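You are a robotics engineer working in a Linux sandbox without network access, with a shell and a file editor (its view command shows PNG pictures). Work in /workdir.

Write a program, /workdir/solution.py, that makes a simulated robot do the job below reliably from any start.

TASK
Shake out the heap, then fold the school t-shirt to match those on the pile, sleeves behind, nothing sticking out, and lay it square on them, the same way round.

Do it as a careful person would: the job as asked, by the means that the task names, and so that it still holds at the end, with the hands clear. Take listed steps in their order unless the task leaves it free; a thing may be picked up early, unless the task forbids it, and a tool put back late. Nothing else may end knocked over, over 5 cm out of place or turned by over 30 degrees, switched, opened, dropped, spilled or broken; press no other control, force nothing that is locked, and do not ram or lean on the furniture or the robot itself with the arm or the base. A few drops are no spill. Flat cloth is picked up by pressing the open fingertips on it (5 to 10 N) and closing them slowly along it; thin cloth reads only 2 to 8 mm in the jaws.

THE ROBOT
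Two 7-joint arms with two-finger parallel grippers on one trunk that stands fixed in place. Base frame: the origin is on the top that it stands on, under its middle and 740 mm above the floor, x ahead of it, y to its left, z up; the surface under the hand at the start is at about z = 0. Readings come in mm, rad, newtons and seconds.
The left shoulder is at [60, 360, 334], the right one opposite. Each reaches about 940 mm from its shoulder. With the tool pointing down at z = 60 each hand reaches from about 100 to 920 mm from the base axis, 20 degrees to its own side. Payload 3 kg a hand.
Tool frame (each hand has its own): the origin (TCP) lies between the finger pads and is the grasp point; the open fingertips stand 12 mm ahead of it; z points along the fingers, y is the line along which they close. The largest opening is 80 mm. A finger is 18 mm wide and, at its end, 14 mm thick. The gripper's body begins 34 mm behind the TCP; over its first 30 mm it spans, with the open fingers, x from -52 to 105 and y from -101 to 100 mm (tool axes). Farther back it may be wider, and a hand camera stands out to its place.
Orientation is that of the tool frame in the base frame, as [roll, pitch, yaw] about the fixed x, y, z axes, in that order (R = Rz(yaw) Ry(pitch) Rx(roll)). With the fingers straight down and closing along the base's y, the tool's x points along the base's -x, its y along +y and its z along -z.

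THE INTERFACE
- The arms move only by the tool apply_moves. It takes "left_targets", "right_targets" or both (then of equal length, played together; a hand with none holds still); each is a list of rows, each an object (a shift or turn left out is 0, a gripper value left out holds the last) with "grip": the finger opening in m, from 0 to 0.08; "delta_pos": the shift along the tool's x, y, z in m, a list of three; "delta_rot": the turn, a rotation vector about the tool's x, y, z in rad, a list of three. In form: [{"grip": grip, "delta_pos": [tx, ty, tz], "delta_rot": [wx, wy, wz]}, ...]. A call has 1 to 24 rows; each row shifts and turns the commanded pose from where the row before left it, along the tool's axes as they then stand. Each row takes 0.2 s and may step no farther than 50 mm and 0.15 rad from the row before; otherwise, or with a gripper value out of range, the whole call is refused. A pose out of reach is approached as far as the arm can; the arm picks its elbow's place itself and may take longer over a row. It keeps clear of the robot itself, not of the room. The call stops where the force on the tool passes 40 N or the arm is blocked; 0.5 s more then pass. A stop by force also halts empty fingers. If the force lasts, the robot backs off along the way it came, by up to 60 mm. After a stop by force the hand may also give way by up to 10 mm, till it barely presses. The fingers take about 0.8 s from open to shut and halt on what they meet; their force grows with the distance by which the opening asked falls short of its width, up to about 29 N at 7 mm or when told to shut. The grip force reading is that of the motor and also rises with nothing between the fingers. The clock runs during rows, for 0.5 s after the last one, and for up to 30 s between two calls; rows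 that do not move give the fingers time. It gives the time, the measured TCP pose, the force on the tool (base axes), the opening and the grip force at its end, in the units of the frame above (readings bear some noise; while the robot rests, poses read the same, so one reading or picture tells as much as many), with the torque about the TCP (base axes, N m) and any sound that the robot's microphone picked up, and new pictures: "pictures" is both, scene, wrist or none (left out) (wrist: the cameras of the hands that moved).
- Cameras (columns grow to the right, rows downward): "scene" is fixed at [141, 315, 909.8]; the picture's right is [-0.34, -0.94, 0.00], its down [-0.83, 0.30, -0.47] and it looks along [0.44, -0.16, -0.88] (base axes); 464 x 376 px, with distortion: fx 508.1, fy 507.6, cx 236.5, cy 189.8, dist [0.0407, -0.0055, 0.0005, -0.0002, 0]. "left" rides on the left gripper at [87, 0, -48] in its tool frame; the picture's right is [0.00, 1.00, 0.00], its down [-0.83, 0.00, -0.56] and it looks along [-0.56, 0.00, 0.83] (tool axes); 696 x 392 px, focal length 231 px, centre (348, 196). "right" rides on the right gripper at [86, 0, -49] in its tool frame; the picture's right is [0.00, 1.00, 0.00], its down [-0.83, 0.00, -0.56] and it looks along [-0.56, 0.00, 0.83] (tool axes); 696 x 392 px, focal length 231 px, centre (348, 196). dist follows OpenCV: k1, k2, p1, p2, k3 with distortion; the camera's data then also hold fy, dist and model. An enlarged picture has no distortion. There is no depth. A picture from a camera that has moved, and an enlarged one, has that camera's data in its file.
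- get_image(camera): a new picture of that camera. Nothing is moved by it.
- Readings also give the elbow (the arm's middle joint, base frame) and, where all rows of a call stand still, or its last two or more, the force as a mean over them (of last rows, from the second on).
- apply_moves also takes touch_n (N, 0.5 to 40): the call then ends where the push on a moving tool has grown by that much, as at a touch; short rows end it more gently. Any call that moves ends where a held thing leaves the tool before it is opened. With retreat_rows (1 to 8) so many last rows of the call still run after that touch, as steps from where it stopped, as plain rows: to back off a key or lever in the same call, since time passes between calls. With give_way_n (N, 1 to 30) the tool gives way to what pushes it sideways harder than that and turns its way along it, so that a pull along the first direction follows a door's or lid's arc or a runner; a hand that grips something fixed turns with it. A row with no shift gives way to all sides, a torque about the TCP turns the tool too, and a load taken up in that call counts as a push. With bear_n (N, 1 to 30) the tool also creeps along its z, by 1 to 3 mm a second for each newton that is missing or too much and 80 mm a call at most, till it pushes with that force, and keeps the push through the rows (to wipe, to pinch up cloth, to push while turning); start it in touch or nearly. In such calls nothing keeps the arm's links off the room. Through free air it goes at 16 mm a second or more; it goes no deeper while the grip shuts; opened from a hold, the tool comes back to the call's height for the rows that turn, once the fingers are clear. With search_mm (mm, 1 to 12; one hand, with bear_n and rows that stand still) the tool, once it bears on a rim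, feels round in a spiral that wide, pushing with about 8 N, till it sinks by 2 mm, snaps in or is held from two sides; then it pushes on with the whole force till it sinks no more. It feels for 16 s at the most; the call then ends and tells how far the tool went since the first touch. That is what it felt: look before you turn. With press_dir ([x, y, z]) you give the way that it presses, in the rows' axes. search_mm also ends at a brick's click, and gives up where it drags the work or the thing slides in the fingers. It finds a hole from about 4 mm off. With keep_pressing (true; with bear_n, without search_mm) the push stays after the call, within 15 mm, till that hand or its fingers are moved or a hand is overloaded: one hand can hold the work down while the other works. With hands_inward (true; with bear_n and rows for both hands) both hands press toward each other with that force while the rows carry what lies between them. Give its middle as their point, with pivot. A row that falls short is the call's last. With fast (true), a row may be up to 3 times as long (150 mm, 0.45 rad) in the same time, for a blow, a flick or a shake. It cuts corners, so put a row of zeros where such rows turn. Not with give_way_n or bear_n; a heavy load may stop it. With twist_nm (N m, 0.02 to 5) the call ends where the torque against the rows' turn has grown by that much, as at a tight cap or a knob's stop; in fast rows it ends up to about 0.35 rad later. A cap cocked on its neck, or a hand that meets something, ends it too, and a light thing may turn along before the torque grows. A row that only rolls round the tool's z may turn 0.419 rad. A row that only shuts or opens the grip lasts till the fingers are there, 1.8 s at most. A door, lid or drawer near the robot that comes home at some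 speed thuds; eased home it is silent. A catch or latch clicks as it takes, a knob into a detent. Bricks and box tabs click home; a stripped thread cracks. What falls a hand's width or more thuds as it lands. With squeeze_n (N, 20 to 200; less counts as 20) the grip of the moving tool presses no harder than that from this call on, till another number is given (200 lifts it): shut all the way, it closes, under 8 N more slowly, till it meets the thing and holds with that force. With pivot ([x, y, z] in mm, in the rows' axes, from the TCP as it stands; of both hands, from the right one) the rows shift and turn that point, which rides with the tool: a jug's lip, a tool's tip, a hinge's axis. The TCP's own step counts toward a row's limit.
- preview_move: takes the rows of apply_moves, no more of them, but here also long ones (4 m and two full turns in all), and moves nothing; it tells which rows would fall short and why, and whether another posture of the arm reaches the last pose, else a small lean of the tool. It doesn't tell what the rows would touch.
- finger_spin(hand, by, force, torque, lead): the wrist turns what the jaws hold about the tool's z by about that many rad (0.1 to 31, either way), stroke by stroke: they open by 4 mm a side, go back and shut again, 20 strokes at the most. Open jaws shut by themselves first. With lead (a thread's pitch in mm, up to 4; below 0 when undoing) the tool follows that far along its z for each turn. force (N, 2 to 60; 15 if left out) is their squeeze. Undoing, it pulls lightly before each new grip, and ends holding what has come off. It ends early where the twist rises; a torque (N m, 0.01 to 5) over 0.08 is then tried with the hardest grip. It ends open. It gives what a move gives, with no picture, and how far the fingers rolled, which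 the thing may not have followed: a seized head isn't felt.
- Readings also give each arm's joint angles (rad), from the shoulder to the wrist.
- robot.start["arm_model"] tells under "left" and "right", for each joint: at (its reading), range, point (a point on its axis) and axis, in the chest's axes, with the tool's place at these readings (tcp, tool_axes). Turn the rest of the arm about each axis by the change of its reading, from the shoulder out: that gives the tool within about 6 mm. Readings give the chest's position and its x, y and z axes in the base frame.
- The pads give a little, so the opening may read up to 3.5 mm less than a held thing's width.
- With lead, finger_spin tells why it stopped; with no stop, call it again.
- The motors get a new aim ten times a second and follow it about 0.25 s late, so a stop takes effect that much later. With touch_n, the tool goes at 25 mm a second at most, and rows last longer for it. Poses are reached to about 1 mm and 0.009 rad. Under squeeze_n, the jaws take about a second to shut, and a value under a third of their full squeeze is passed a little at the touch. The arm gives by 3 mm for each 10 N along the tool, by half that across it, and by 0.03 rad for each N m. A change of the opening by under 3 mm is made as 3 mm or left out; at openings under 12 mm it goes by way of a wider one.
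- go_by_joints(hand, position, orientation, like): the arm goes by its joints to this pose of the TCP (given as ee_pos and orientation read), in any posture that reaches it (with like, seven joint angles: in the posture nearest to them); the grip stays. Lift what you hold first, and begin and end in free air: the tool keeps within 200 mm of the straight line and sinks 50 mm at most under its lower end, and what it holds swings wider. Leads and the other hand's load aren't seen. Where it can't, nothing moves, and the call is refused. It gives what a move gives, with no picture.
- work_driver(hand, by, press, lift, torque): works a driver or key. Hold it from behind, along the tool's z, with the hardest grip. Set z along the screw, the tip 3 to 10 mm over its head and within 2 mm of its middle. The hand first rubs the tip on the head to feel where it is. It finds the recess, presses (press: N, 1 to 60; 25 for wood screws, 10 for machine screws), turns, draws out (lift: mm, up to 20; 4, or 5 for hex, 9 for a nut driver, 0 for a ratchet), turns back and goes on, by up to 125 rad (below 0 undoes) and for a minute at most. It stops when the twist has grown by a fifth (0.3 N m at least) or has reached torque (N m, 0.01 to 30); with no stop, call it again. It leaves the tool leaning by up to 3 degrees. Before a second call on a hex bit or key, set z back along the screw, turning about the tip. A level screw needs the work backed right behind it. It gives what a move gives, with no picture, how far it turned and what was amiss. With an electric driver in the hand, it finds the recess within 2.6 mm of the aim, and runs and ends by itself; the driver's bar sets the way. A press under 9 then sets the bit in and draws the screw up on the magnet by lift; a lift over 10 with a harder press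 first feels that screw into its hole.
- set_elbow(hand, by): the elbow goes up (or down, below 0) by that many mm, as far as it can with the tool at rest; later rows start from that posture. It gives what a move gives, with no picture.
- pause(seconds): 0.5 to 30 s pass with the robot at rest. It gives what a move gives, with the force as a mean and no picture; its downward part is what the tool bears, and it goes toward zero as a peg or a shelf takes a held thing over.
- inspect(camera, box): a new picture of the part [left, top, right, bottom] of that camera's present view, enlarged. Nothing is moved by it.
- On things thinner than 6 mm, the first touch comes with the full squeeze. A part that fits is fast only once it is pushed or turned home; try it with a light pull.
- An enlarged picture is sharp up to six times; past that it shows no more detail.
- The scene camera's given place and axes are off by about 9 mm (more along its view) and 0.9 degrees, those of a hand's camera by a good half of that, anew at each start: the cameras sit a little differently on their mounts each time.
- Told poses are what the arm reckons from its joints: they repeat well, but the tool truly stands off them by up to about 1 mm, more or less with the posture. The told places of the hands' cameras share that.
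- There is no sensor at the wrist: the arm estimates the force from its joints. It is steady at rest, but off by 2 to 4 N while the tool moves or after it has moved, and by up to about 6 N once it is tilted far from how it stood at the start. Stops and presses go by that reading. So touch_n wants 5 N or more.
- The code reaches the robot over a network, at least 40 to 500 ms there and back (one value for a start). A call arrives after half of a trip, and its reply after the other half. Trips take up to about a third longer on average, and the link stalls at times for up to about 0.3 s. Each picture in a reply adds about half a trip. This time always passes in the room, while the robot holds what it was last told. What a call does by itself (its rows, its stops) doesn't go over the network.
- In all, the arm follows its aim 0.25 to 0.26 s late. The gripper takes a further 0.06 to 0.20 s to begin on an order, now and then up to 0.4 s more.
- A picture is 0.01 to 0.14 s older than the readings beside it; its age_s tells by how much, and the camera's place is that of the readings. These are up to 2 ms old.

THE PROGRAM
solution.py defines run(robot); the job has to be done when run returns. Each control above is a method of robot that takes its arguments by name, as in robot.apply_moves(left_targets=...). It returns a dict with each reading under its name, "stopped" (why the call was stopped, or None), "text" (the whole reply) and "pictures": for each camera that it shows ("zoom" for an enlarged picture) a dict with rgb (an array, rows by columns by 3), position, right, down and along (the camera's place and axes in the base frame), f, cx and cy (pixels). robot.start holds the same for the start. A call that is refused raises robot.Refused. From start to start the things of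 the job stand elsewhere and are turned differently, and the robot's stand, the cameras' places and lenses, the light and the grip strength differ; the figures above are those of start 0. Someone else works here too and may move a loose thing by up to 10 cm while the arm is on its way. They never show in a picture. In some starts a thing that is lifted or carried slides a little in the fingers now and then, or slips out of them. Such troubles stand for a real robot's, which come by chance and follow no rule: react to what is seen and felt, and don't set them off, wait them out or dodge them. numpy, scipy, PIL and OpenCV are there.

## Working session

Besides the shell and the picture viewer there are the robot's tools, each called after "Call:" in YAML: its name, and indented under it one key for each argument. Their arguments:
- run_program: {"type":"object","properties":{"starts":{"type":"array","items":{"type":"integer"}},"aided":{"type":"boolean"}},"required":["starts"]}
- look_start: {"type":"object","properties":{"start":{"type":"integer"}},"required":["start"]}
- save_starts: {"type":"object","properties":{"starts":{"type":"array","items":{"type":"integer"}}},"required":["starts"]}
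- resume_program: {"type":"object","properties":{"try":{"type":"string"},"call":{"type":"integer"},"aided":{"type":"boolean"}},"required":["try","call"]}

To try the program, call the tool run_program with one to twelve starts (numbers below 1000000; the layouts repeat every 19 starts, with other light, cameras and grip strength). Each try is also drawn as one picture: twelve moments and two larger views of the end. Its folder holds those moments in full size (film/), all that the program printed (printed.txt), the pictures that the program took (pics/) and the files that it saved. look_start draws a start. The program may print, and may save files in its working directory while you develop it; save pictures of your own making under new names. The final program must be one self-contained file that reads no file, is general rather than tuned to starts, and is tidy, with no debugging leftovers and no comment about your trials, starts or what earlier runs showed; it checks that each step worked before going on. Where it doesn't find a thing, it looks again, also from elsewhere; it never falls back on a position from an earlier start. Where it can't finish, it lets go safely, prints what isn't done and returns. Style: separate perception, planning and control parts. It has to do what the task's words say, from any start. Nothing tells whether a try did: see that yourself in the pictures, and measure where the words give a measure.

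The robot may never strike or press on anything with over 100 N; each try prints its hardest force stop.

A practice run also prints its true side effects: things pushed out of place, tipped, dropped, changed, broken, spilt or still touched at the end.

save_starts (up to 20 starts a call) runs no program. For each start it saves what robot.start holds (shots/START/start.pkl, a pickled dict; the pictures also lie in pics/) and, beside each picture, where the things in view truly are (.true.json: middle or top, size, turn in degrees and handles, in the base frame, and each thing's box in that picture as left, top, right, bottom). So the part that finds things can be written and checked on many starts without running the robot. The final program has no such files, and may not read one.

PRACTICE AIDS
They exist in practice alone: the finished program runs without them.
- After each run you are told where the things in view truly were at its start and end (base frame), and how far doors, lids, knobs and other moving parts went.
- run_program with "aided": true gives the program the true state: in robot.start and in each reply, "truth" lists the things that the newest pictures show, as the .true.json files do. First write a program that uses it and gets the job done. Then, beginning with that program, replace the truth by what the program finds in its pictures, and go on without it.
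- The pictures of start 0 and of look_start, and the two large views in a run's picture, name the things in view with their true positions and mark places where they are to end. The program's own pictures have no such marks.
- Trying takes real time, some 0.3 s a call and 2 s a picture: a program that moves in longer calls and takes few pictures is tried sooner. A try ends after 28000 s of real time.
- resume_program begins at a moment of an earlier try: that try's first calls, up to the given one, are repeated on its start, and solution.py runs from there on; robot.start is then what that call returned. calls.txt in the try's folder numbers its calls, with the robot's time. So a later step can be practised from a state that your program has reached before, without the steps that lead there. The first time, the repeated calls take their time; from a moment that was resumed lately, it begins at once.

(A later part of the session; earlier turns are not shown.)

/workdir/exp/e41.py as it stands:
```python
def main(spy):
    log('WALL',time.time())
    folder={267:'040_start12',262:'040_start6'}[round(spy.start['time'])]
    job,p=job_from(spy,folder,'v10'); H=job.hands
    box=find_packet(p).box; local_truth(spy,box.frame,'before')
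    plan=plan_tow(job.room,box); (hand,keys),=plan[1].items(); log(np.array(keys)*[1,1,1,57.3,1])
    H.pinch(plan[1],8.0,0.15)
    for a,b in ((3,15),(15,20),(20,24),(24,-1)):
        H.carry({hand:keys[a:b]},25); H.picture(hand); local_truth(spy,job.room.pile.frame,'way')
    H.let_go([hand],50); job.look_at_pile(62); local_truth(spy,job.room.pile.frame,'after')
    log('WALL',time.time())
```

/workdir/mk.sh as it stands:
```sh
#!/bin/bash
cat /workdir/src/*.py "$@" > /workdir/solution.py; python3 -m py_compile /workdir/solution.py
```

```bash
cd /workdir; cat src/g_control.py src/h_job.py
```

```text
# ------------------------------------------------------------------- control

class Hands:
    """Moves the two hands and checks what comes of it."""

    def __init__(self, robot, room):
        self.robot, self.room, self.reading = robot, room, robot.start
        self.shut = set()
        self.mounts = dict.fromkeys(HANDS, np.zeros(6))

    def send(self, control, **arguments):
        try:
            self.reading = getattr(self.robot, control)(**arguments)
        except self.robot.Refused as refusal:
            raise Trouble(f"refused: {refusal}") from refusal
        return self.reading

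    def placed(self, hand):
        turn = Rotation.from_euler("xyz", self.reading[hand + "_orientation"]).as_matrix()
        return np.array(self.reading[hand + "_ee_pos"], float), turn

    def pose(self, hand):
        position, turn = self.placed(hand)
        azimuth = self.room.arms[hand].azimuth(position)
        lean = np.arctan2(-turn[:2, 2] @ unit(azimuth), -turn[2, 2])
        upright = Rotation.from_rotvec(-lean * np.r_[unit(azimuth + np.pi / 2), 0]).as_matrix() @ turn
        return np.r_[position, heading(-upright[:, 0]), lean]

    def poses(self):
        return {hand: self.pose(hand) for hand in HANDS}

    def width(self, hand):
        return self.reading[hand + "_grip_width"]

    def rows(self, paths, step, tilts, turn_step=0.13):
        """Rows that take the hands through their key poses together, each tilted by its rotation vector."""
        keys = {}
        for hand, path in paths.items():
            here = self.pose(hand)
            here[3:] = wrap(here[3], path[0][3]), path[0][4]
            keys[hand] = np.array([here, *path])
        gaps = np.max([np.maximum(norm(np.diff(k[:, :3], axis=0)) / step, np.abs(np.diff(k[:, 3:], axis=0)).max(-1) / turn_step)
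                       for k in keys.values()], 0)
        elapsed = np.r_[0, np.cumsum(np.maximum(gaps, 1e-6))]
        ticks = np.linspace(0, elapsed[-1], int(np.ceil(elapsed[-1])) + 1)[1:]
        moves = {}
        for hand, k in keys.items():
            arm = self.room.arms[hand]
            dense = arm.eased(np.stack([np.interp(ticks, elapsed, column) for column in k.T], -1))
            position, turn = self.placed(hand)
            turns = np.concatenate([[turn], Rotation.from_rotvec(tilts.get(hand, [0, 0, 0])).as_matrix() @ arm.rotation(dense)])
            moves[hand] = (turns, np.diff([position, *dense[:, :3]], axis=0),
                           Rotation.from_matrix(turns[:-1].transpose(0, 2, 1) @ turns[1:]).as_rotvec())
        parts = np.ceil(np.max([norm(move[2]) for move in moves.values()], 0) / 0.145 + 1e-9).astype(int)
        return {hand: [{"delta_pos": list(shift @ start @ Rotation.from_rotvec(spin * k / n).as_matrix() / n / 1000),
                        "delta_rot": list(spin / n)}
                       for start, shift, spin, n in zip(*move, parts) for k in range(n)]
                for hand, move in moves.items()}

    def follow(self, paths, step=45.0, opening=None, tilts=None):
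        """Go through the key poses, and check that the hands arrive."""
        rows = self.rows(paths, step, tilts or {})
        for hand, width in (opening or {}).items():
            rows[hand][0]["grip"] = width / 1000
        for first in range(0, len(next(iter(rows.values()))), 24):
            reply = self.send("apply_moves", **{hand + "_targets": r[first:first + 24] for hand, r in rows.items()})
            if reply["stopped"] or "out of reach" in reply["text"]:
                break
        if any(norm(self.placed(hand)[0] - path[-1][:3]) > 12 for hand, path in paths.items()):
            raise Trouble(reply["stopped"] or "a hand fell short of its way")

    def straighten(self):
        """Bring an empty arm whose elbow has wandered back into its upright plane."""
        for hand, arm in self.room.arms.items():
            off = np.abs(self.reading[hand + "_joint angles"] - arm.joints(self.pose(hand)))
            if off[2] > 0.9 or off[4] > 1.2:
                with contextlib.suppress(Trouble):
                    if self.pose(hand)[2] < CRUISE:
                        self.follow({hand: [np.r_[self.pose(hand)[:2], CRUISE + 10, self.pose(hand)[3:]]]})
                    here = arm.eased(self.pose(hand))
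                    self.send("go_by_joints", hand=hand, position=list(here[:3]), like=list(arm.joints(here)),
                              orientation=list(Rotation.from_matrix(arm.rotation(here)).as_euler("xyz")))

    def travel(self, goal, opening=None):
        """Take the empty hands to their poses; a hand without one is parked."""
        goal = {hand: goal.get(hand, self.room.parked(hand)) for hand in HANDS}
        for last_try in (False, True):
            self.straighten()
            try:
                return self.follow(self.room.route(self.poses(), goal, wary=last_try), opening=opening)
            except Trouble:
                if last_try:
                    raise

    def scoop(self, action, press, tilt):
        """Press the open fingertips on the cloth and draw the outer one in to the inner one.

        The tilt lets the outer finger reach the table while the inner one stands on thick cloth.
        """
        inwards = {hand: unit(heading(keys[2] - keys[1])) for hand, keys in action.items()}
        self.follow({hand: [keys[1] + [0, 0, 25, 0, 0], keys[1] + [0, 0, 6, 0, 0]] for hand, keys in action.items()},
                    tilts={hand: [tilt * y, -tilt * x, 0] for hand, (x, y) in inwards.items()})
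        rows = {}
        for hand, keys in action.items():
            opening = opening_for(keys) / 1000
            shift = [0, np.sign(inwards[hand] @ self.placed(hand)[1][:2, 1]) * opening / 8, 0]
            closing = [{"grip": opening * share, "delta_pos": shift} for share in (0.75, 0.5, 0.25, 0)]
            rows[hand + "_targets"] = [{"grip": opening}] * 3 + closing + [{"grip": 0.0, "delta_pos": [1e-5, 0, 0]}] * 2
        self.shut |= set(action)
        self.send("apply_moves", bear_n=press, **rows)

    def pinch(self, action, press=6.5, tilt=0.0):
        """Take hold of the cloth; a hand that comes up empty tries once more, a little farther in."""
        self.travel({hand: keys[0] for hand, keys in action.items()}, {hand: opening_for(keys) for hand, keys in action.items()})
        self.scoop(action, press, tilt)
        again = {hand: keys + 0.4 * (keys[2] - keys[1]) for hand, keys in action.items() if not self.holds(hand)}
        if again:
            self.follow({hand: [self.pose(hand) + [0, 0, 8, 0, 0]] for hand in again})
            self.let_go(again, max(map(opening_for, again.values())))
            self.scoop(again, press, tilt)
        self.check_hold(action)

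    def holds(self, hand):
        return 0.8 < self.width(hand) < 25

    def check_hold(self, hands):
        if not all(map(self.holds, hands)):
            raise Trouble("no cloth between the fingers")

    def carry(self, paths, step=45.0):
        self.follow(paths, step)
        self.check_hold(paths)

    def shake(self, hands, stroke, times=2):
        """Flick the held shirt to and fro along a vector."""
        rows = {}
        for hand in hands:
            local = np.asarray(stroke) @ self.placed(hand)[1] / 1000
            rows[hand + "_targets"] = [{"delta_pos": list(local * way)} for way in (1, -1) * times + (0, 0)]
        self.send("apply_moves", fast=True, **rows)
        self.check_hold(hands)

    def stretch(self, most):
        """Draw the hands apart till the cloth is taut between them; gives their distance."""
        span = self.placed("left")[0] - self.placed("right")[0]
        count = int(np.clip(np.ceil((most - norm(span)) / 40), 1, 24))
        step = span / norm(span) * max(most - norm(span), 2) / 2000 / count
        self.send("apply_moves", touch_n=5, **{
            hand + "_targets": [{"delta_pos": list(side * step @ self.placed(hand)[1])}] * count
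            for hand, side in zip(HANDS, (1, -1))})
        self.check_hold(HANDS)
        return norm(self.placed("left")[0] - self.placed("right")[0])

    def let_go(self, hands, opening=36.0):
        """Open the fingers and lift them clear."""
        self.send("apply_moves", **{hand + "_targets": [{"grip": opening / 1000}] for hand in hands})
        self.shut -= set(hands)
        poses = {hand: self.pose(hand) for hand in hands}
        low = {hand: [here + [0, 0, 25, 0, 0], np.r_[here[:2], max(HOVER, here[2] + 50), here[3:]]]
               for hand, here in poses.items() if here[2] < HOVER - 5}
        if low:
            self.follow(low, 30)

    def set_down(self):
        """After a mishap, lower whatever is still held and let go of it."""
        poses = {hand: self.pose(hand) for hand in self.shut}
        if any(map(self.holds, poses)):
            floors = {hand: 45 + PILE_TOP * (self.room.pile.distance(here[:2]) < 110) for hand, here in poses.items()}
            with contextlib.suppress(Trouble):
                self.follow({hand: [np.r_[here[:2], min(here[2], floors[hand]), here[3:]]] for hand, here in poses.items()})
        self.let_go(HANDS, 50)

    def picture(self, hand):
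        return corrected(self.robot.get_image(camera=hand)["pictures"][hand], self.mounts[hand])

    def close_up(self, hand, picture, points, z, margin=25.0):
        """An enlarged picture of the part of a view that holds these points."""
        corners = np.concatenate([points + margin * unit(k * np.pi / 2) for k in range(4)])
        column, row, _ = project(picture, corners, z)
        rows, columns = picture["rgb"].shape[:2]
        box = np.clip([column.min(), row.min(), column.max(), row.max()], 0, [columns, rows] * 2)
        return corrected(self.robot.inspect(camera=hand, box=[int(v) for v in box])["pictures"]["zoom"], self.mounts[hand])


# ------------------------------------------------------------------- the job

TIME_ALLOWED = 520.0    # seconds after which nothing is begun anew
DIP = [False]
SOFT_EDGE = 10.0        # a folded shirt is this much larger than it looks from above


class Job:
    """Looks before every step, and takes the step that the shirt's state calls for."""

    def __init__(self, robot):
        self.room = Room({hand: Arm(robot.start, hand) for hand in HANDS})
        self.hands = Hands(robot, self.room)
        self.where = None       # the middle of the shirt, as last seen or laid
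        self.place = None       # where the hem is to lie for folding
        self.size = None        # length and width of the shirts on the pile
        self.steps, self.mishaps = [], 0
        self.dice = np.random.default_rng(0)

    def time_left(self):
        return self.hands.reading["time"] < TIME_ALLOWED

    def survey(self):
        """Find the table, the pile and the heap."""
        room, pictures = self.room, []
        for azimuth in (-0.35, 0.45):
            self.hands.travel({hand: arm.at(azimuth * np.sign(arm.shoulder[1]), 360, 540, 0.5)
                               for hand, arm in room.arms.items()}, dict.fromkeys(HANDS, 80))
            pictures += [self.hands.picture(hand) for hand in HANDS]
        table = find_table(pictures)
        if table is None:
            raise Trouble("the table is not to be seen")
        plan = Map(Frame(np.zeros(2), 0.0), 1000, 3)
        views = [find_patches(picture, plan, 40, lambda points: table.distance(points) < 350) for picture in pictures]
        piles = [box for box in map(find_pile, views) if box]
        if not piles:
            raise Trouble("the pile is not to be seen")
        room.pile = min(piles, key=lambda box: box.size.prod())
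        heaps = [p for view in views for p in view if p.whole and room.pile.distance(p.centre) > 60 and p.area > 15000]
        if not heaps:
            raise Trouble("the heap is not to be seen")
        heap = min(heaps, key=lambda patch: max(table.distance(patch.centre), 0) + patch.area / 1000)
        self.where = heap.centre
        known = table.frame.local([*table.corners(), *(heap.centre + 70 * unit(table.frame.angle + np.arange(4) * np.pi / 2))])
        room.table = Box.between(table.frame, known.min(0), known.max(0))

    def view(self, point, height):
        """Look down on a point; gives the hand that looks, and its picture."""
        hand, key = plan_look(self.room, point, height, self.eyes())
        self.hands.travel({hand: key}, dict.fromkeys(HANDS, 80))
        return hand, self.hands.picture(hand)

    def eyes(self):
        """The hands, first the one on the pile's side, whose camera does the measuring."""
        return sorted(HANDS, key=lambda hand: self.room.arms[hand].radius(self.room.pile.frame.origin))

    def calibrate(self):
        """Find out how the measuring camera sits, by looking at the print on the pile from several sides."""
        hand, point, sightings = self.eyes()[0], self.room.pile.frame.origin, []
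        for key in plan_sightings(self.room, hand, point):
            with contextlib.suppress(Trouble):
                self.hands.travel({hand: key})
                picture = self.hands.picture(hand)
                for patch in find_patches(picture, Map(Frame(point, 0.0), 200), PILE_TOP)[:1]:
                    disc = patch.marks()[0]
                    if len(disc) > 1200:
                        sightings.append((picture, disc.mean(0)))
        if len(sightings) > 2:
            self.hands.mounts[hand] = fit_mount(sightings)

    def look_at_pile(self, z):
        """A close top view of the pile and of whatever touches it."""
        point = self.room.pile.frame.origin
        for attempt in range(3):
            hand, picture = self.view(point, 440 + 50 * attempt)
            patches = find_patches(picture, Map(Frame(point, 0.0), 450, 2), z)
            if patches:
                patch = min(patches, key=lambda patch: norm(patch.centre - point))
                close = self.hands.close_up(hand, picture, patch.ring, z, 80)
                patches = find_patches(close, Map(Frame(patch.centre, 0.0), 300), z)
            if patches:
                return min(patches, key=lambda patch: norm(patch.centre - point))
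        raise Trouble("the pile is not to be seen")

    def measure_pile(self):
        """Find out exactly where the pile is now."""
        pile = find_packet(self.look_at_pile(PILE_TOP - 5))
        if pile is None:
            raise Trouble("the pile is covered")
        moved = norm(pile.box.frame.origin - self.room.pile.frame.origin) > 25
        self.room.pile, self.size = pile.box, pile.box.size + SOFT_EDGE
        if moved or self.place is None:
            self.place = folding_place(self.room)

    def look(self, z=6.0):
        """A close top view of the shirt."""
        room = self.room

        def allowed(points):
            return ~hidden_by(room.pile, picture, points, z) & (room.table.distance(points) < 120)

        for attempt in range(5):
            hand, picture = self.view(self.where, 440 + 30 * attempt)
            pile = find_pile(find_patches(picture, Map(room.pile.frame, 330, 2), PILE_TOP - 5))
            if pile and attempt == 0 and hand == self.eyes()[0] and norm(pile.frame.origin - room.pile.frame.origin) > 35:
                self.measure_pile()
                continue
            patches = find_patches(picture, Map(Frame(self.where, 0.0), 900, 3), z, allowed)
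            if not patches:
                self.where = SWEET_SPOT + 150 * unit(attempt * 2.1)
                continue
            off, self.where = norm(patches[0].centre - self.where), patches[0].centre
            if off < 110 and patches[0].whole or attempt > 2:
                close = self.hands.close_up(hand, picture, patches[0].ring, z)
                patches = find_patches(close, Map(Frame(self.where, 0.0), 380), z, allowed)
                if patches:
                    return patches[0]
        raise Trouble("the shirt is not to be seen")

    @contextlib.contextmanager
    def guarded(self):
        """If a step goes wrong, say so and let go, ready to look again."""
        try:
            yield
        except Trouble as trouble:
            print("Looking again:", trouble)
            self.mishaps += 1
            self.hands.set_down()

    # Opening the shirt out

    def shake_out(self, patch, choices=()):
        """Lift the shirt by one end, shake it out and trail it down on the table.

        The choices, tried first, are a point to take and the side on which it is to end.
        """
        points = np.r_[patch.ring[find_tips(patch)], patch.ring[::40]]
        merit = norm(points - patch.centre) + self.dice.uniform(0, min(40 * self.steps.count("shake"), 150), len(points))
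        choices = [*choices, *((point, -1) for point in points[np.argsort(-merit)][:12])]
        plans = (plan_trail(self.room, edge_grip(point, inward(patch, point)), toward) for point, toward in choices)
        plan = next(filter(None, plans), None)
        if plan is None:
            raise Trouble("the shirt lies out of reach")
        (hand, keys), = plan[1].items()
        self.steps.append("shake")
        self.hands.pinch(plan[1])
        self.hands.carry({hand: keys[3:5]})
        self.hands.shake([hand], [0, 0, -110], 3)
        self.hands.carry({hand: keys[5:6]})
        self.hands.carry({hand: keys[6:7]})
        self.where = (keys[5, :2] + keys[6, :2]) / 2
        self.hands.let_go([hand])

    def lay(self, ways, frame):
        self.hands.carry({hand: keys[-5:-4] for hand, keys in ways.items()})
        self.hands.carry({hand: keys[-4:-1] for hand, keys in ways.items()})
        self.where = frame.world([-180, 0])
        self.hands.let_go(HANDS)

    def spread(self, action, frame, drop):
        """Hang the shirt from two points, pull it taut and lay it out."""
        self.hands.pinch(action)
        self.hands.carry({hand: keys[3:7] for hand, keys in action.items()})
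        width = self.hands.stretch(570) - 28
        self.lay(plan_lay(self.room, self.hands.poses(), frame, width, drop), frame)

    def lay_flat(self, action, frame):
        """Hang the shirt from its hem and lay it out."""
        self.hands.pinch(action)
        self.hands.carry({hand: keys[3:7] for hand, keys in action.items()})
        if len(action["left"]) > 12:
            self.hands.carry({hand: keys[7:9] for hand, keys in action.items()})
        self.lay(action, frame)

    def open_out(self, patch, shirt):
        """Take the best step that brings the shirt nearer to lying flat and face down."""
        room, face = self.room, shirt.face() if shirt else 0

        def by_points(points, orders, angle, drop):
            grips = [edge_grip(point, inward(patch, point)) for point in points]
            return plan_spread(room, [grips[::order] for order in orders], angle, drop)

        def by_hem():
            return (DIP[0] and plan_by_hem(room, shirt, self.place, 1, True)) or plan_by_hem(room, shirt, self.place)

        sleeves, ends = find_sleeves(patch), farthest_pair(patch)
        if shirt:
            sleeves = shirt.hem.world([shirt.sleeve(side) for side in SIDES])
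        choices = [("hem", shirt and face <= 0 and self.steps[-1:] != ["hem"], by_hem, self.lay_flat),
                   ("sleeves", sleeves is not None, lambda: by_points(sleeves, (face,) if face else SIDES, np.pi, DROP_SLEEVES), self.spread),
                   ("ends", not shirt and norm(ends[0] - ends[1]) > 435 and self.steps[-1:] != ["ends"],
                    lambda: by_points(ends, SIDES, 0.0, DROP_ENDS), self.spread)]
        for name, suits, planner, step in choices:
            if suits and self.steps and self.steps[-2:] != [name] * 2 and (plan := planner()):
                self.steps.append(name)
                return step(*plan[1:])
        crosswise = [(shirt.hem.world(shirt.sleeve(side)), -side * face) for side in SIDES] if face else []
        return self.shake_out(patch, crosswise)

    # Folding

    def turn_over(self, plan, step=45.0):
        """Carry the cloth over a fold."""
        if plan is None:
            raise Trouble("no room for the fold")
        with self.guarded():
            self.hands.pinch(plan[1])
            self.hands.carry({hand: keys[3:-1] for hand, keys in plan[1].items()}, step)
            self.hands.let_go(plan[1])

    def fold_line(self, shirt, side):
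        """How far from the shirt's axis a side is to be folded, at the hem and at the shoulder."""
        half, other = self.size[1] / 2 - 5, shirt.edge(-side)
        if other.max() > half + 40:
            return np.array([half, half])
        return np.clip(self.size[1] - 5 - np.array([other[:3].mean(), other[-4:].mean()]), half - 14, half + 14)

    def can_fold(self, shirt):
        return (all(plan_side_fold(self.room, shirt, side, self.fold_line(shirt, side)) for side in SIDES)
                and plan_half_fold(self.room, shirt, self.size[0]))

    def fold(self, shirt):
        """Fold one side after the other onto the back, and then the collar end onto the hem."""
        self.steps.append("fold")
        half, patch = self.size[1] / 2, shirt.patch
        for _ in range(7):
            seen = Shirt(patch, shirt.hem, shirt.width)
            if seen.length < FLAT_LENGTH:
                return
            open_sides = [side for side in SIDES if np.median(seen.edge(side)) > half + 35]
            shirt = realign(patch, shirt, open_sides)
            if any(np.abs(shirt.edge(side) - half).max() > 30 for side in SIDES if side not in open_sides):
                break
            if open_sides:
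                side = max(open_sides, key=lambda side: shirt.edge(side).max())
                self.turn_over(plan_side_fold(self.room, shirt, side, self.fold_line(shirt, side)))
            else:
                self.turn_over(plan_half_fold(self.room, shirt, self.size[0]))
                self.where = shirt.hem.world([-130, 0])
            patch = self.look(8)
        raise Trouble("a side did not fold straight")

    # Laying it on the pile

    def stack(self, packet):
        """Draw the packet onto the pile; gives what is amiss with it there."""
        plan = plan_tow(self.room, packet.box)
        if plan is None:
            raise Trouble("no clear way onto the pile")
        (hand, keys), = plan[1].items()
        self.steps.append("stack")
        self.hands.pinch(plan[1], 8.0)
        self.hands.carry({hand: keys[3:-1]}, 25)
        self.hands.let_go([hand], 50)
        top = find_packet(self.look_at_pile(PILE_TOP + 12))
        return top.faults(self.size) if top else ["not folded"]

    def step(self):
        """Look and take one step; gives the list of faults once the shirt is on the pile."""
        folded = self.steps[-1:] in (["fold"], ["stack"])
        if folded:
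            self.measure_pile()
        patch = self.look(18 if folded else 6)
        packet = find_packet(patch) if folded else None
        if packet and not (packet.faults(self.size) and self.time_left()):
            return self.stack(packet)
        shirt = find_shirt(patch)
        if self.steps and shirt and shirt.face() < 0 and shirt.is_flat(7 * self.steps.count("hem")) and self.can_fold(shirt):
            return self.fold(shirt)
        return self.open_out(patch, shirt)

    def work(self):
        self.survey()
        self.calibrate()
        self.measure_pile()
        while self.mishaps < 15 and (self.time_left() or self.steps[-1:] == ["fold"]):
            with self.guarded():
                faults = self.step()
                if faults is not None:
                    return faults
        return ["the shirt is not folded and on the pile"]


def run(robot):
    job = Job(robot)
    try:
        faults = job.work()
    except Trouble as trouble:
        faults = [str(trouble)]
    with contextlib.suppress(Trouble):
        job.hands.set_down()
        job.hands.travel({})
    print("Not done: " + ", ".join(faults) if faults else "Done: the shirt lies folded on the pile.")
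```

Call:
resume_program:
  try: "040_start12"
  call: 120
  aided: true

```text
start 12: the program ran to its end; ended at 268 s after 0 calls; force stops 0; side effects: none; picture: runs/041_start12/film.png
truly, at the start (base frame, mm): blue school t-shirt middle [495.0, 309.0, 32.0], its own corners (two of the hem, then the upper outer ends) [[416.0, 304.0, 1.0], [488.0, 313.0, 1.0], [545.0, 211.0, 1.0], [439.0, 386.0, 1.0]], the middle of its top edge [579.0, 288.0, 5.0], 20% lying open; dial middle [750.0, -190.0, 208.0], turned to 0.0 degrees (shut 0.0, open 355.0)
truly, at the end (base frame, mm): blue school t-shirt middle [467.0, -8.0, 13.0], its own corners (two of the hem, then the upper outer ends) [[556.0, 40.0, 11.0], [537.0, -24.0, 15.0], [510.0, -96.0, 8.0], [492.0, -43.0, 17.0]], the middle of its top edge [581.0, 3.0, 2.0], 27% lying open; dial middle [750.0, -190.0, 208.0], turned to 0.0 degrees (shut 0.0, open 355.0); kitchen timer middle [750.0, -190.0, 177.0], turned 0.0 degrees
truly, parts that move: dial turns from 0 (shut) to 355 (open) degrees: 0 at the start, 0 to 0 on the way, 0 at the end; gadget drawer slides from 0 (shut) to 390 (open) mm: 0 at the start, 0 to 0 on the way, 0 at the end; kitchen scale tare button slides from 0 (shut) to 2 (open) mm: -0 at the start, -0 to -0 on the way, -0 at the end; tub drawer slides from 0 (shut) to 390 (open) mm: 0 at the start, 0 to 0 on the way, 0 at the end
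```

Call:
resume_program:
  try: "040_start6"
  call: 116
  aided: true

```text
start 6: the program ran to its end; ended at 263 s after 0 calls; force stops 0; side effects: none; picture: runs/042_start6/film.png
truly, at the start (base frame, mm): blue school t-shirt middle [551.0, 421.0, 32.0], its own corners (two of the hem, then the upper outer ends) [[474.0, 437.0, 1.0], [546.0, 426.0, 1.0], [574.0, 313.0, 1.0], [518.0, 509.0, 1.0]], the middle of its top edge [627.0, 378.0, 5.0], 21% lying open; dial middle [800.0, -90.0, 208.0], turned to 0.0 degrees (shut 0.0, open 355.0); kitchen timer middle [800.0, -90.0, 177.0], turned 0.0 degrees
truly, at the end (base frame, mm): blue school t-shirt middle [474.0, 5.0, 16.0], its own corners (two of the hem, then the upper outer ends) [[576.0, 49.0, 12.0], [558.0, -21.0, 14.0], [536.0, -5.0, 21.0], [439.0, 10.0, 5.0]], the middle of its top edge [584.0, 38.0, 21.0], 27% lying open; dial middle [800.0, -90.0, 208.0], turned to 0.0 degrees (shut 0.0, open 355.0); kitchen timer middle [800.0, -90.0, 177.0], turned 0.0 degrees
truly, parts that move: dial turns from 0 (shut) to 355 (open) degrees: 0 at the start, 0 to 0 on the way, 0 at the end; gadget drawer slides from 0 (shut) to 390 (open) mm: 0 at the start, 0 to 0 on the way, 0 at the end
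```

```bash
cd /workdir; cat dev/hooks.py dev/trace.py dev/rows.py dev/seq.py dev/vlib.py exp/e40.py tmp/ed.py
```

```text
# dev hooks
import builtins, pickle, time, traceback, os
np.set_printoptions(precision=1, suppress=True, linewidth=200)
T0=time.time()
def log(*a):
    with open('log.txt','a') as f: builtins.print(*a,file=f)
class Spy:
    def __init__(s,robot): s.r=robot; s.start=robot.start; s.Refused=robot.Refused; s.n=0; s.truth={}; s.note(robot.start)
    def note(s,r):
        for t in r.get('truth') or []:
            k=t['name']
            if k.startswith('folded'): k+=' top' if t['centre'][2]>30 else ' low'
            s.truth['shirt' if 'own_corners' in t else k]=t
    def __getattr__(s,name):
        def f(**kw):
            r=getattr(s.r,name)(**kw); s.n+=1; s.note(r)
            if name not in('get_image','inspect'):
                hs=[h for h in HANDS if h+'_targets' in kw or kw.get('hand')==h]
                log(f"#{s.n} {name[:5]} {[k for k in kw if 'targets' not in k and k not in('position','orientation','like')] or ''} t={r['time']:.0f}/{time.time()-T0:.0f}",*[f"{h[0]}:{np.round(r[h+'_ee_pos']).astype(int)} F{np.round(r[h+'_wrist_force']).astype(int)} w{r[h+'_grip_width']} q{np.round(r[h+'_joint angles'],1) if abs(r[h+'_joint angles'][2])>0.9 or 'approach' in r['text'] else ''}" for h in hs],(r['stopped'] or '')[:150],*[l[:200] for l in r['text'].split('\n') if 'approach' in l])
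            return r
        return f
def keep(name,patch,spy,**more):
    pickle.dump(dict(origin=patch.plan.frame.origin,half=patch.plan.half,step=patch.plan.step,rgb=np.clip(patch.rgb,0,255).astype('u1'),mask=np.packbits(patch.mask),truth=dict(spy.truth),call=spy.n,**more),open(name+'.pkl','wb'))
def resumed(robot,k=16):
    if 'arm_model' not in robot.start:
        st=pickle.load(open(f'/workdir/shots/{k}/start.pkl','rb'))
        for key in ('arm_model','chest axes','chest position'): robot.start[key]=st[key]
    return Spy(robot)
def shirt(spy):
    t=spy.truth.get('shirt')
    if t: log('   shirt',t['own_corners'],'neck',t['neck'],'open',t['lies_open'],'top',t['top_z'],'c',t['centre'],[(k[-3:],v['centre'][:2],v.get('turn')) for k,v in spy.truth.items() if k.startswith('folded')])
def snap(name,picture,centre,half,z,step=1.0):
    rgb,_=Map(Frame(np.array(centre,float),0.0),half,step).draw(picture,z); cv2.imwrite(name+'.png',np.clip(rgb,0,255).astype('u1')[::-1,::-1,::-1])
def variant():
    k=0
    while True:
        try: os.mkdir(f'/workdir/tmp/var{k}'); log('VARIANT',k); return k
        except FileExistsError: k+=1
def job_from(spy,folder,view):
    d=pickle.load(open(f'/workdir/runs/{folder}/{view}.pkl','rb')); r=d['room']; job=Job(spy)
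    job.room.table=Box(Frame(r[0],r[1]),r[2]); job.room.pile=Box(Frame(r[3],r[4]),r[5]); job.size=r[5]+SOFT_EDGE; job.steps=list(d['steps'])
    n=d['rgb'].shape[0]; p=Patch(Map(Frame(d['origin'],0.0),d['half'],d['step']),d['rgb'].astype('f4'),np.unpackbits(d['mask'])[:n*n].reshape(n,n).astype(bool),True)
    job.where=p.centre; job.place=Frame(np.array([570.,0]),0.); spy.truth.update(d['truth']); job.hands.mounts.update(d.get('mounts',{})); return job,p
def local_truth(spy,frame,tag):
    t=spy.truth['shirt']; P=np.array(t['own_corners']+[t['neck'],t['centre']],float)
    log('  ',tag,*[f"{n}{np.round(np.r_[frame.local(q[:2]),q[2]]).astype(int)}" for n,q in zip(('H0','H1','S2','S3','N','C'),P)],'top',t['top_z'])
_run=run
def run(robot):
    spy=Spy(robot) if 'arm_model' in robot.start else resumed(robot); count=[0]
    global print
    def print(*a): builtins.print(*a); log('PRINT',*a)
    def wrap_look(name):
        old=getattr(Job,name)
        def f(self,*a):
            p=old(self,*a); k=count[0]; count[0]+=1
            keep(f'v{k:02d}',p,spy,steps=list(self.steps),kind=name,mounts=self.hands.mounts,room=(self.room.table.frame.origin,self.room.table.frame.angle,self.room.table.size,self.room.pile.frame.origin,self.room.pile.frame.angle,self.room.pile.size))
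            log(f'LOOK v{k:02d} {name}{a} call {spy.n} t={self.hands.reading["time"]:.0f} after {self.steps[-1:]} area {p.area:.0f}'); shirt(spy)
            try:
                s=find_shirt(p); q=find_packet(p)
                if s: log(f'   SHIRT hem {s.hem.origin} {s.hem.angle:.2f} w {s.width:.0f} L {s.length:.0f} face {s.face()} flat {s.is_flat(0)} corners {[round(norm(s.corner(q)-[0,q*s.width/2])) for q in SIDES]} neck {s.neck():.0f} sleeves {s.sleeve(1)} {s.sleeve(-1)}')
                if q: log(f'   PACKET {q.box.frame.origin} {np.degrees(q.box.frame.angle):.1f} {q.box.size} excess {q.excess:.0f} disc {q.disc} fill {p.area/q.box.size.prod():.2f}',self.size is not None and q.faults(self.size))
            except Exception: log(traceback.format_exc())
            return p
        setattr(Job,name,f)
    wrap_look('look'); wrap_look('look_at_pile')
    def wrap_fn(name,show):
        old=globals()[name]
        def f(*a,**k):
            t=time.time(); r=old(*a,**k); log(f'   {name} {time.time()-t:.1f}s',r and show(r)); return r
        globals()[name]=f
    wrap_fn('folding_place',lambda q:(q.origin,round(q.angle,2))); wrap_fn('plan_tow',lambda r:(round(r[0]),list(r[1])))
    wrap_fn('plan_half_fold',lambda r:(round(r[0]),{h:k[2] for h,k in r[1].items()})); wrap_fn('plan_side_fold',lambda r:(round(r[0]),{h:k[2] for h,k in r[1].items()})); wrap_fn('plan_spread',lambda r:(r[2].origin,round(r[2].angle,2))); wrap_fn('realign',lambda r:(r.hem.origin,round(r.hem.angle,2),round(r.length),r.reach(1,np.arange(20,400,40)),r.reach(-1,np.arange(20,400,40))))
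    for nm in ('lay_flat','spread'):
        def mk(old,nm):
            def f(self,a,fr,*m): log('   STEP',self.steps[-1],fr.origin,round(fr.angle,2),{h:np.round(self.room.arms[h].eased(k[2]),2) for h,k in a.items()}); return old(self,a,fr,*m)
            return f
        setattr(Job,nm,mk(getattr(Job,nm),nm))
    old_line=Job.fold_line
    def fl(self,s,side): r=old_line(self,s,side); log('   LINE',side,r,'edges',s.edge(1),s.edge(-1)); return r
    Job.fold_line=fl
    try: (globals().get('main') or _run)(spy)
    except Exception: log(traceback.format_exc())
    log('END')
exec(open('/workdir/dev/vlib.py').read())
run,scale,n=sys.argv[1],float(sys.argv[2]),int(sys.argv[3]); ims=[]
for k in sys.argv[4:]:
    k,_,first=k.partition(':'); row=[]
    for f in sorted(glob.glob(f'/workdir/runs/{run}_start{k}/v*.pkl')):
        p=getv(f)
        if int(p.name[-2:])<int(first or 2) or (p.d.get('kind')!='look' and p.d['steps'][-1:]!=['stack']): continue
        im=drawv(p,1.35) if p.d.get('kind')=='look' else show(p.rgb*1.35)
        im=im[100:-100,70:-70] if im.shape[0]>700 else im[20:-20]
        im=np.ascontiguousarray(im); cv2.putText(im,p.name[4:]+' '+(p.d['steps'] or [''])[-1][:5],(5,48),0,1.7,(0,0,0),8); cv2.putText(im,p.name[4:]+' '+(p.d['steps'] or [''])[-1][:5],(5,48),0,1.7,(255,255,255),3); row.append(im)
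    row+=[row[0]*0]*(-len(row)%n); ims+=row
sheet(ims,n,scale)
exec(open('/workdir/dev/vlib.py').read())
cols,scale=int(sys.argv[1]),float(sys.argv[2]); ims=[]
for pat in sys.argv[3:]:
    for f in sorted(glob.glob(f'/workdir/runs/{pat}.pkl')):
        p=getv(f); im=drawv(p,1.35) if p.d.get('kind')=='look' else show(p.rgb*1.35)
        n=im.shape[0]; 
        if n>700: im=im[90:-90,50:-50]
        else: im=im[10:-10]
        im=np.ascontiguousarray(im); cv2.putText(im,p.name[4:]+' '+(p.d['steps'] or [''])[-1],(5,32),0,1.2,(255,255,255),3); ims.append(im)
sheet(ims,cols,scale)
exec(open('/workdir/dev/util.py').read()); exec(source())
def getv(f):
    d=pickle.load(open(f,'rb')); n=d['rgb'].shape[0]
    p=Patch(Map(Frame(d['origin'],0.0),d['half'],d['step']),d['rgb'].astype('f4'),np.unpackbits(d['mask'])[:n*n].reshape(n,n).astype(bool),True)
    p.d=d; p.C=np.array(d['truth']['shirt']['own_corners'],float) if 'shirt' in d.get('truth',{}) else None; p.name=f.split('runs/')[-1].replace('_start','_').replace('.pkl',''); return p
def drawv(p,gain=1.4,crop=(60,60)):
    im=show(p.rgb*gain)
    if p.C is not None:
        for k,c in enumerate(p.C):
            q=px(p.plan,c[:2]); cv2.circle(im,tuple(map(int,q)),5,(0,0,255),-1); cv2.putText(im,['H0','H1','S2','S3'][k],(int(q[0])+8,int(q[1])),0,0.7,(0,255,255),2)
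    return im
def trim(im,p,a=(110,60),text=''):
    im=np.ascontiguousarray(im[a[0]:-a[0],a[1]:-a[1]]); cv2.putText(im,p.name+' '+text,(5,22),0,0.75,(255,255,255),2); return im
def roomof(p,k=16):
    st=pickle.load(open(f'/workdir/shots/{k}/start.pkl','rb')); room=Room({h:Arm(st,h) for h in HANDS}); r=p.d['room']
    room.table=Box(Frame(r[0],r[1]),r[2]); room.pile=Box(Frame(r[3],r[4]),r[5]); return room
def main(spy):
    global TIME_ALLOWED
    TIME_ALLOWED=260
    DIP[0]=bool(variant()%2); log('DIP',DIP)
    _run(spy)
def sub(f,a,b,n=1):
    f='/workdir/src/'+f; s=open(f).read(); assert s.count(a)>=1,(f,a); open(f,'w').write(s.replace(a,b) if n==0 else s.replace(a,b,n))
def cut(f,a,b,new):
    f='/workdir/src/'+f; s=open(f).read(); i=s.index(a); j=s.index(b,i) if b else len(s); open(f,'w').write(s[:i]+new+s[j:])
```

```bash
cd /workdir; ls runs/041_start12 runs/042_start6; cat runs/041_start12/log.txt runs/042_start6/log.txt; cat runs/041_start12/printed.txt; tail -5 runs/041_start12/calls.txt
```

```text
runs/041_start12:
calls.txt
film
film.png
log.txt
pics
printed.txt
solution.py

runs/042_start6:
calls.txt
film
film.png
log.txt
pics
printed.txt
solution.py
WALL 1798247092.5924637
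Traceback (most recent call last):
  File "solution.py", line 1571, in run
    try: (globals().get('main') or _run)(spy)
         ~~~~~~~~~~~~~~~~~~~~~~~~~~~~~~~^^^^^
  File "solution.py", line 1576, in main
    folder={267:'040_start12',262:'040_start6'}[round(spy.start['time'])]
           ~~~~~~~~~~~~~~~~~~~~~~~~~~~~~~~~~~~~^^^^^^^^^^^^^^^^^^^^^^^^^^
KeyError: 268

END
WALL 1798247849.7902236
Traceback (most recent call last):
  File "solution.py", line 1571, in run
    try: (globals().get('main') or _run)(spy)
         ~~~~~~~~~~~~~~~~~~~~~~~~~~~~~~~^^^^^
  File "solution.py", line 1576, in main
    folder={267:'040_start12',262:'040_start6'}[round(spy.start['time'])]
           ~~~~~~~~~~~~~~~~~~~~~~~~~~~~~~~~~~~~^^^^^^^^^^^^^^^^^^^^^^^^^^
KeyError: 263

END
116 263.7 s get_image
117 263.8 s inspect
118 267.4 s apply_moves
119 267.4 s get_image
120 267.7 s inspect
```

```bash
cd /workdir; sed -i "s/{267:'040_start12',262:'040_start6'}\[round(spy.start\['time'\])\]/'040_start12' if spy.start['time']>265 else '040_start6'/" exp/e41.py; ./mk.sh dev/hooks.py dev/trace.py exp/e41.py
```

```text
(no output)
```

Call:
resume_program:
  try: "040_start12"
  call: 120
  aided: true

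```text
start 12: the program ran to its end; ended at 288 s after 16 calls; force stops 0; side effects: none; picture: runs/043_start12/film.png
truly, at the start (base frame, mm): blue school t-shirt middle [495.0, 309.0, 32.0], its own corners (two of the hem, then the upper outer ends) [[416.0, 304.0, 1.0], [488.0, 313.0, 1.0], [545.0, 211.0, 1.0], [439.0, 386.0, 1.0]], the middle of its top edge [579.0, 288.0, 5.0], 20% lying open; dial middle [750.0, -190.0, 208.0], turned to 0.0 degrees (shut 0.0, open 355.0)
truly, at the end (base frame, mm): blue school t-shirt middle [332.0, -524.0, 57.0], its own corners (two of the hem, then the upper outer ends) [[448.0, -518.0, 17.0], [396.0, -574.0, 36.0], [335.0, -617.0, 44.0], [356.0, -572.0, 56.0]], the middle of its top edge [391.0, -597.0, 54.0], 26% lying open; folded school t-shirt middle [264.0, -496.0, 39.0], turned -115.0 degrees; folded school t-shirt middle [281.0, -492.0, 18.0], turned -110.0 degrees; laundry board middle [300.0, -489.0, 4.0], turned -101.0 degrees
truly, parts that move: dial turns from 0 (shut) to 355 (open) degrees: 0 at the start, 0 to 0 on the way, 0 at the end; gadget drawer slides from 0 (shut) to 390 (open) mm: 0 at the start, 0 to 0 on the way, 0 at the end
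```

Call:
resume_program:
  try: "040_start6"
  call: 116
  aided: true

```text
start 6: the program ran to its end; ended at 283 s after 16 calls; force stops 0; side effects: none; picture: runs/044_start6/film.png
truly, at the start (base frame, mm): blue school t-shirt middle [551.0, 421.0, 32.0], its own corners (two of the hem, then the upper outer ends) [[474.0, 437.0, 1.0], [546.0, 426.0, 1.0], [574.0, 313.0, 1.0], [518.0, 509.0, 1.0]], the middle of its top edge [627.0, 378.0, 5.0], 21% lying open; dial middle [800.0, -90.0, 208.0], turned to 0.0 degrees (shut 0.0, open 355.0); kitchen timer middle [800.0, -90.0, 177.0], turned 0.0 degrees
truly, at the end (base frame, mm): blue school t-shirt middle [361.0, -397.0, 64.0], its own corners (two of the hem, then the upper outer ends) [[478.0, -371.0, 58.0], [431.0, -433.0, 64.0], [410.0, -401.0, 60.0], [340.0, -380.0, 60.0]], the middle of its top edge [465.0, -388.0, 61.0], 26% lying open; folded school t-shirt middle [352.0, -396.0, 39.0], turned -77.0 degrees; folded school t-shirt middle [351.0, -387.0, 18.0], turned -80.0 degrees; laundry board middle [349.0, -393.0, 4.0], turned -78.0 degrees
truly, parts that move: dial turns from 0 (shut) to 355 (open) degrees: 0 at the start, 0 to 0 on the way, 0 at the end
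```

```bash
cd /workdir; cat runs/043_start12/log.txt runs/044_start6/log.txt
```

```text
WALL 1798247929.945603
   before H0[82 35 11] H1[ 60 -28  15] S2[ 29 -99   8] S3[ 14 -45  17] N[105  -3   2] C[-9 -8 13] top 41.0
   plan_tow 0.1s (0, ['right'])
[[ 422.1  -90.3  130.     3.1    0. ]
 [ 422.1  -90.3   23.     3.1    0. ]
 [ 420.6  -62.3   23.     3.1    0. ]
 [ 420.7  -64.3   34.     3.1    0. ]
 [ 424.4  -96.3   34.    11.2    0. ]
 [ 432.1 -126.4   34.    19.     0. ]
 [ 441.9 -154.3   34.    26.1    0. ]
 [ 452.2 -179.9   34.    32.2    0. ]
 [ 462.  -204.1   34.    37.4    0. ]
 [ 470.6 -227.4   34.    41.5    0. ]
 [ 477.8 -250.4   34.    44.7    0. ]
 [ 483.5 -273.3   34.    47.     0. ]
 [ 487.5 -296.5   34.    48.5    0. ]
 [ 489.8 -320.    34.    49.2    0. ]
 [ 490.2 -343.7   45.    49.3    0. ]
 [ 488.4 -367.5   61.9   48.6    0. ]
 [ 484.2 -391.4   77.3   47.3    0. ]
 [ 477.2 -414.9   89.7   45.3    0. ]
 [ 467.1 -437.7   97.6   42.5    0. ]
 [ 453.5 -459.5  107.    39.     0. ]
 [ 436.2 -479.7  120.2   34.7    0. ]
 [ 415.1 -497.6  125.    29.6    0. ]
 [ 390.3 -512.7  125.    23.7    0. ]
 [ 362.4 -524.5  125.    17.3    0. ]
 [ 332.1 -532.9  125.    10.5    0. ]
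 [ 300.  -538.2  123.5    3.6    0. ]
 [ 266.8 -541.   100.6   -3.1    0. ]
 [ 232.4 -542.2   77.    -9.4    0. ]
 [ 232.4 -542.2  187.    -9.4    0. ]]
#1 apply  t=271/3 l:[351 605 420] F[ 1  0 -1] w80.0 q r:[419 -91 130] F[ 2 -1  0] w56.0 q 
#2 apply  t=272/7 r:[423 -91  29] F[ 1 -1  0] w56.0 q 
#3 apply ['bear_n'] t=275/24 r:[420 -60  20] F[ 0 -3  6] w5.2 q 
#4 apply  t=278/45 r:[ 490 -344   43] F[ 2  0 -1] w4.8 q 
   way H0[156 353  11] H1[198 297  18] S2[241 235   8] S3[187 248  24] N[202 345   2] C[144 250  14] top 54.0
#6 apply  t=280/58 r:[ 453 -459  107] F[1 0 0] w4.8 q 
   way H0[184 229  10] H1[219 170  17] S2[244  89  12] S3[207 115  14] N[238 182  11] C[153 125  31] top 116.0
#8 apply  t=282/70 r:[ 363 -523  126] F[ 1  0 -1] w4.8 q 
   way H0[207 105  11] H1[192  32  22] S2[157 -45  14] S3[146   3  17] N[207  12  20] C[121  37  49] top 134.0
#10 apply  t=284/97 r:[ 233 -543   77] F[2 0 1] w4.4 q 
   way H0[151  -3  16] H1[107 -67  38] S2[  54 -120   46] S3[ 68 -71  57] N[105 -91  58] C[ 36 -29  57] top 93.0
#12 apply  t=285/109 r:[ 233 -542   76] F[1 0 0] w50.0 q 
#13 apply  t=286/115 r:[ 232 -542  129] F[2 0 0] w50.0 q 
#14 apply  t=288/119 l:[351 605 420] F[ 1  0 -1] w80.0 q r:[ 336 -511  440] F[ 2 -1 -1] w80.0 q 
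LOOK v00 look_at_pile(62,) call 16 t=288 after ['fold'] area 47704
   shirt [[448.0, -518.0, 17.0], [396.0, -574.0, 36.0], [335.0, -617.0, 44.0], [356.0, -572.0, 56.0]] neck [391.0, -597.0, 54.0] open 0.26 top 97.0 c [332.0, -524.0, 57.0] [('top', [264.0, -496.0], None), ('low', [281.0, -492.0], None)]
   PACKET [ 288.1 -506.5] -24.5 [265.3 197.8] excess 12 disc [ 1.  -6.9] fill 0.91 ['length']
   after H0[150  -3  17] H1[108 -67  36] S2[  55 -119   44] S3[ 68 -71  56] N[107 -90  54] C[ 37 -28  57] top 97.0
WALL 1798248051.2331336
END
WALL 1798248102.1473293
   before H0[98 14 12] H1[ 65 -50  14] S2[ 47 -29  21] S3[-44   7   5] N[103   2  21] C[-11  -6  16] top 49.0
   plan_tow 0.1s (9, ['right'])
[[ 449.2  -90.2  130.    13.     0. ]
 [ 449.2  -90.2   23.    13.     0. ]
 [ 442.9  -62.9   23.    13.     0. ]
 [ 443.3  -64.8   34.    13.     0. ]
 [ 438.2  -89.    34.    15.8    0. ]
 [ 435.3 -112.3   34.    18.7    0. ]
 [ 434.4 -134.6   34.    21.7    0. ]
 [ 435.1 -155.9   34.    24.7    0. ]
 [ 437.1 -176.1   38.2   27.6    0. ]
 [ 439.9 -195.3   56.5   30.4    0. ]
 [ 443.  -213.6   73.6   32.9    0. ]
 [ 446.1 -231.    89.6   35.1    0. ]
 [ 448.7 -247.7  104.2   37.     0. ]
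 [ 450.4 -263.9  117.2   38.3    0. ]
 [ 450.9 -279.6  125.    39.1    0. ]
 [ 450.  -295.1  125.    39.4    0. ]
 [ 447.4 -310.4  125.    39.2    0. ]
 [ 443.2 -325.6  125.    38.4    0. ]
 [ 437.1 -340.6  125.    37.1    0. ]
 [ 429.2 -355.5  125.    35.3    0. ]
 [ 419.5 -370.3  125.    33.1    0. ]
 [ 408.2 -384.9  125.    30.6    0. ]
 [ 395.3 -399.4  125.    27.8    0. ]
 [ 381.  -413.8  125.    24.9    0. ]
 [ 365.4 -428.3  125.    21.9    0. ]
 [ 348.6 -443.   110.1   19.     0. ]
 [ 330.7 -458.1   94.    16.1    0. ]
 [ 311.5 -473.8   77.    13.3    0. ]
 [ 311.5 -473.8  187.    13.3    0. ]]
#1 apply  t=266/3 l:[350 605 421] F[ 1 -2 -1] w79.9 q r:[450 -91 130] F[1 1 0] w55.4 q 
#2 apply  t=268/6 r:[450 -91  29] F[-1  0  1] w55.4 q 
#3 apply ['bear_n'] t=270/25 r:[443 -62  23] F[ 1 -2  6] w6.1 q 
#4 apply  t=273/51 r:[ 450 -279  124] F[1 1 0] w5.8 q 
   way H0[220 195  12] H1[210 130  34] S2[181 148  31] S3[102 122  16] N[230 184  21] C[132 138  45] top 139.0
#6 apply  t=275/62 r:[ 430 -356  126] F[1 1 1] w5.8 q 
   way H0[209 107  12] H1[178  46  35] S2[155  79  32] S3[89 92 52] N[213  94  19] C[111  80  52] top 141.0
#8 apply  t=276/76 r:[ 380 -413  124] F[1 2 0] w5.8 q 
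   way H0[172  37  10] H1[134 -12  52] S2[121  27  58] S3[53 54 68] N[166  24  23] C[72 35 67] top 141.0
#10 apply  t=278/91 r:[ 312 -473   77] F[2 1 2] w5.8 q 
   way H0[129  -6  58] H1[ 68 -55  65] S2[ 55 -18  62] S3[-8 18 60] N[111 -19  60] C[ 9 -4 64] top 94.0
#12 apply  t=280/103 r:[ 311 -474   77] F[1 0 1] w50.0 q 
#13 apply  t=281/111 r:[ 311 -474  130] F[0 0 2] w50.0 q 
#14 apply  t=283/114 l:[351 605 420] F[ 0 -1 -1] w79.9 q r:[ 392 -402  440] F[0 0 3] w79.9 q 
LOOK v00 look_at_pile(62,) call 16 t=283 after ['fold'] area 38335
   shirt [[478.0, -371.0, 58.0], [431.0, -433.0, 64.0], [410.0, -401.0, 60.0], [340.0, -380.0, 60.0]] neck [465.0, -388.0, 61.0] open 0.26 top 96.0 c [361.0, -397.0, 64.0] [('top', [352.0, -396.0], None), ('low', [351.0, -387.0], None)]
   PACKET [ 353.8 -401.9] 8.4 [226.1 189.4] excess 10 disc [-16.8  -6. ] fill 0.90 []
   after H0[129  -5  58] H1[ 69 -54  64] S2[ 56 -18  60] S3[-8 18 60] N[112 -18  61] C[ 9 -3 64] top 96.0
WALL 1798248218.9694037
END
```

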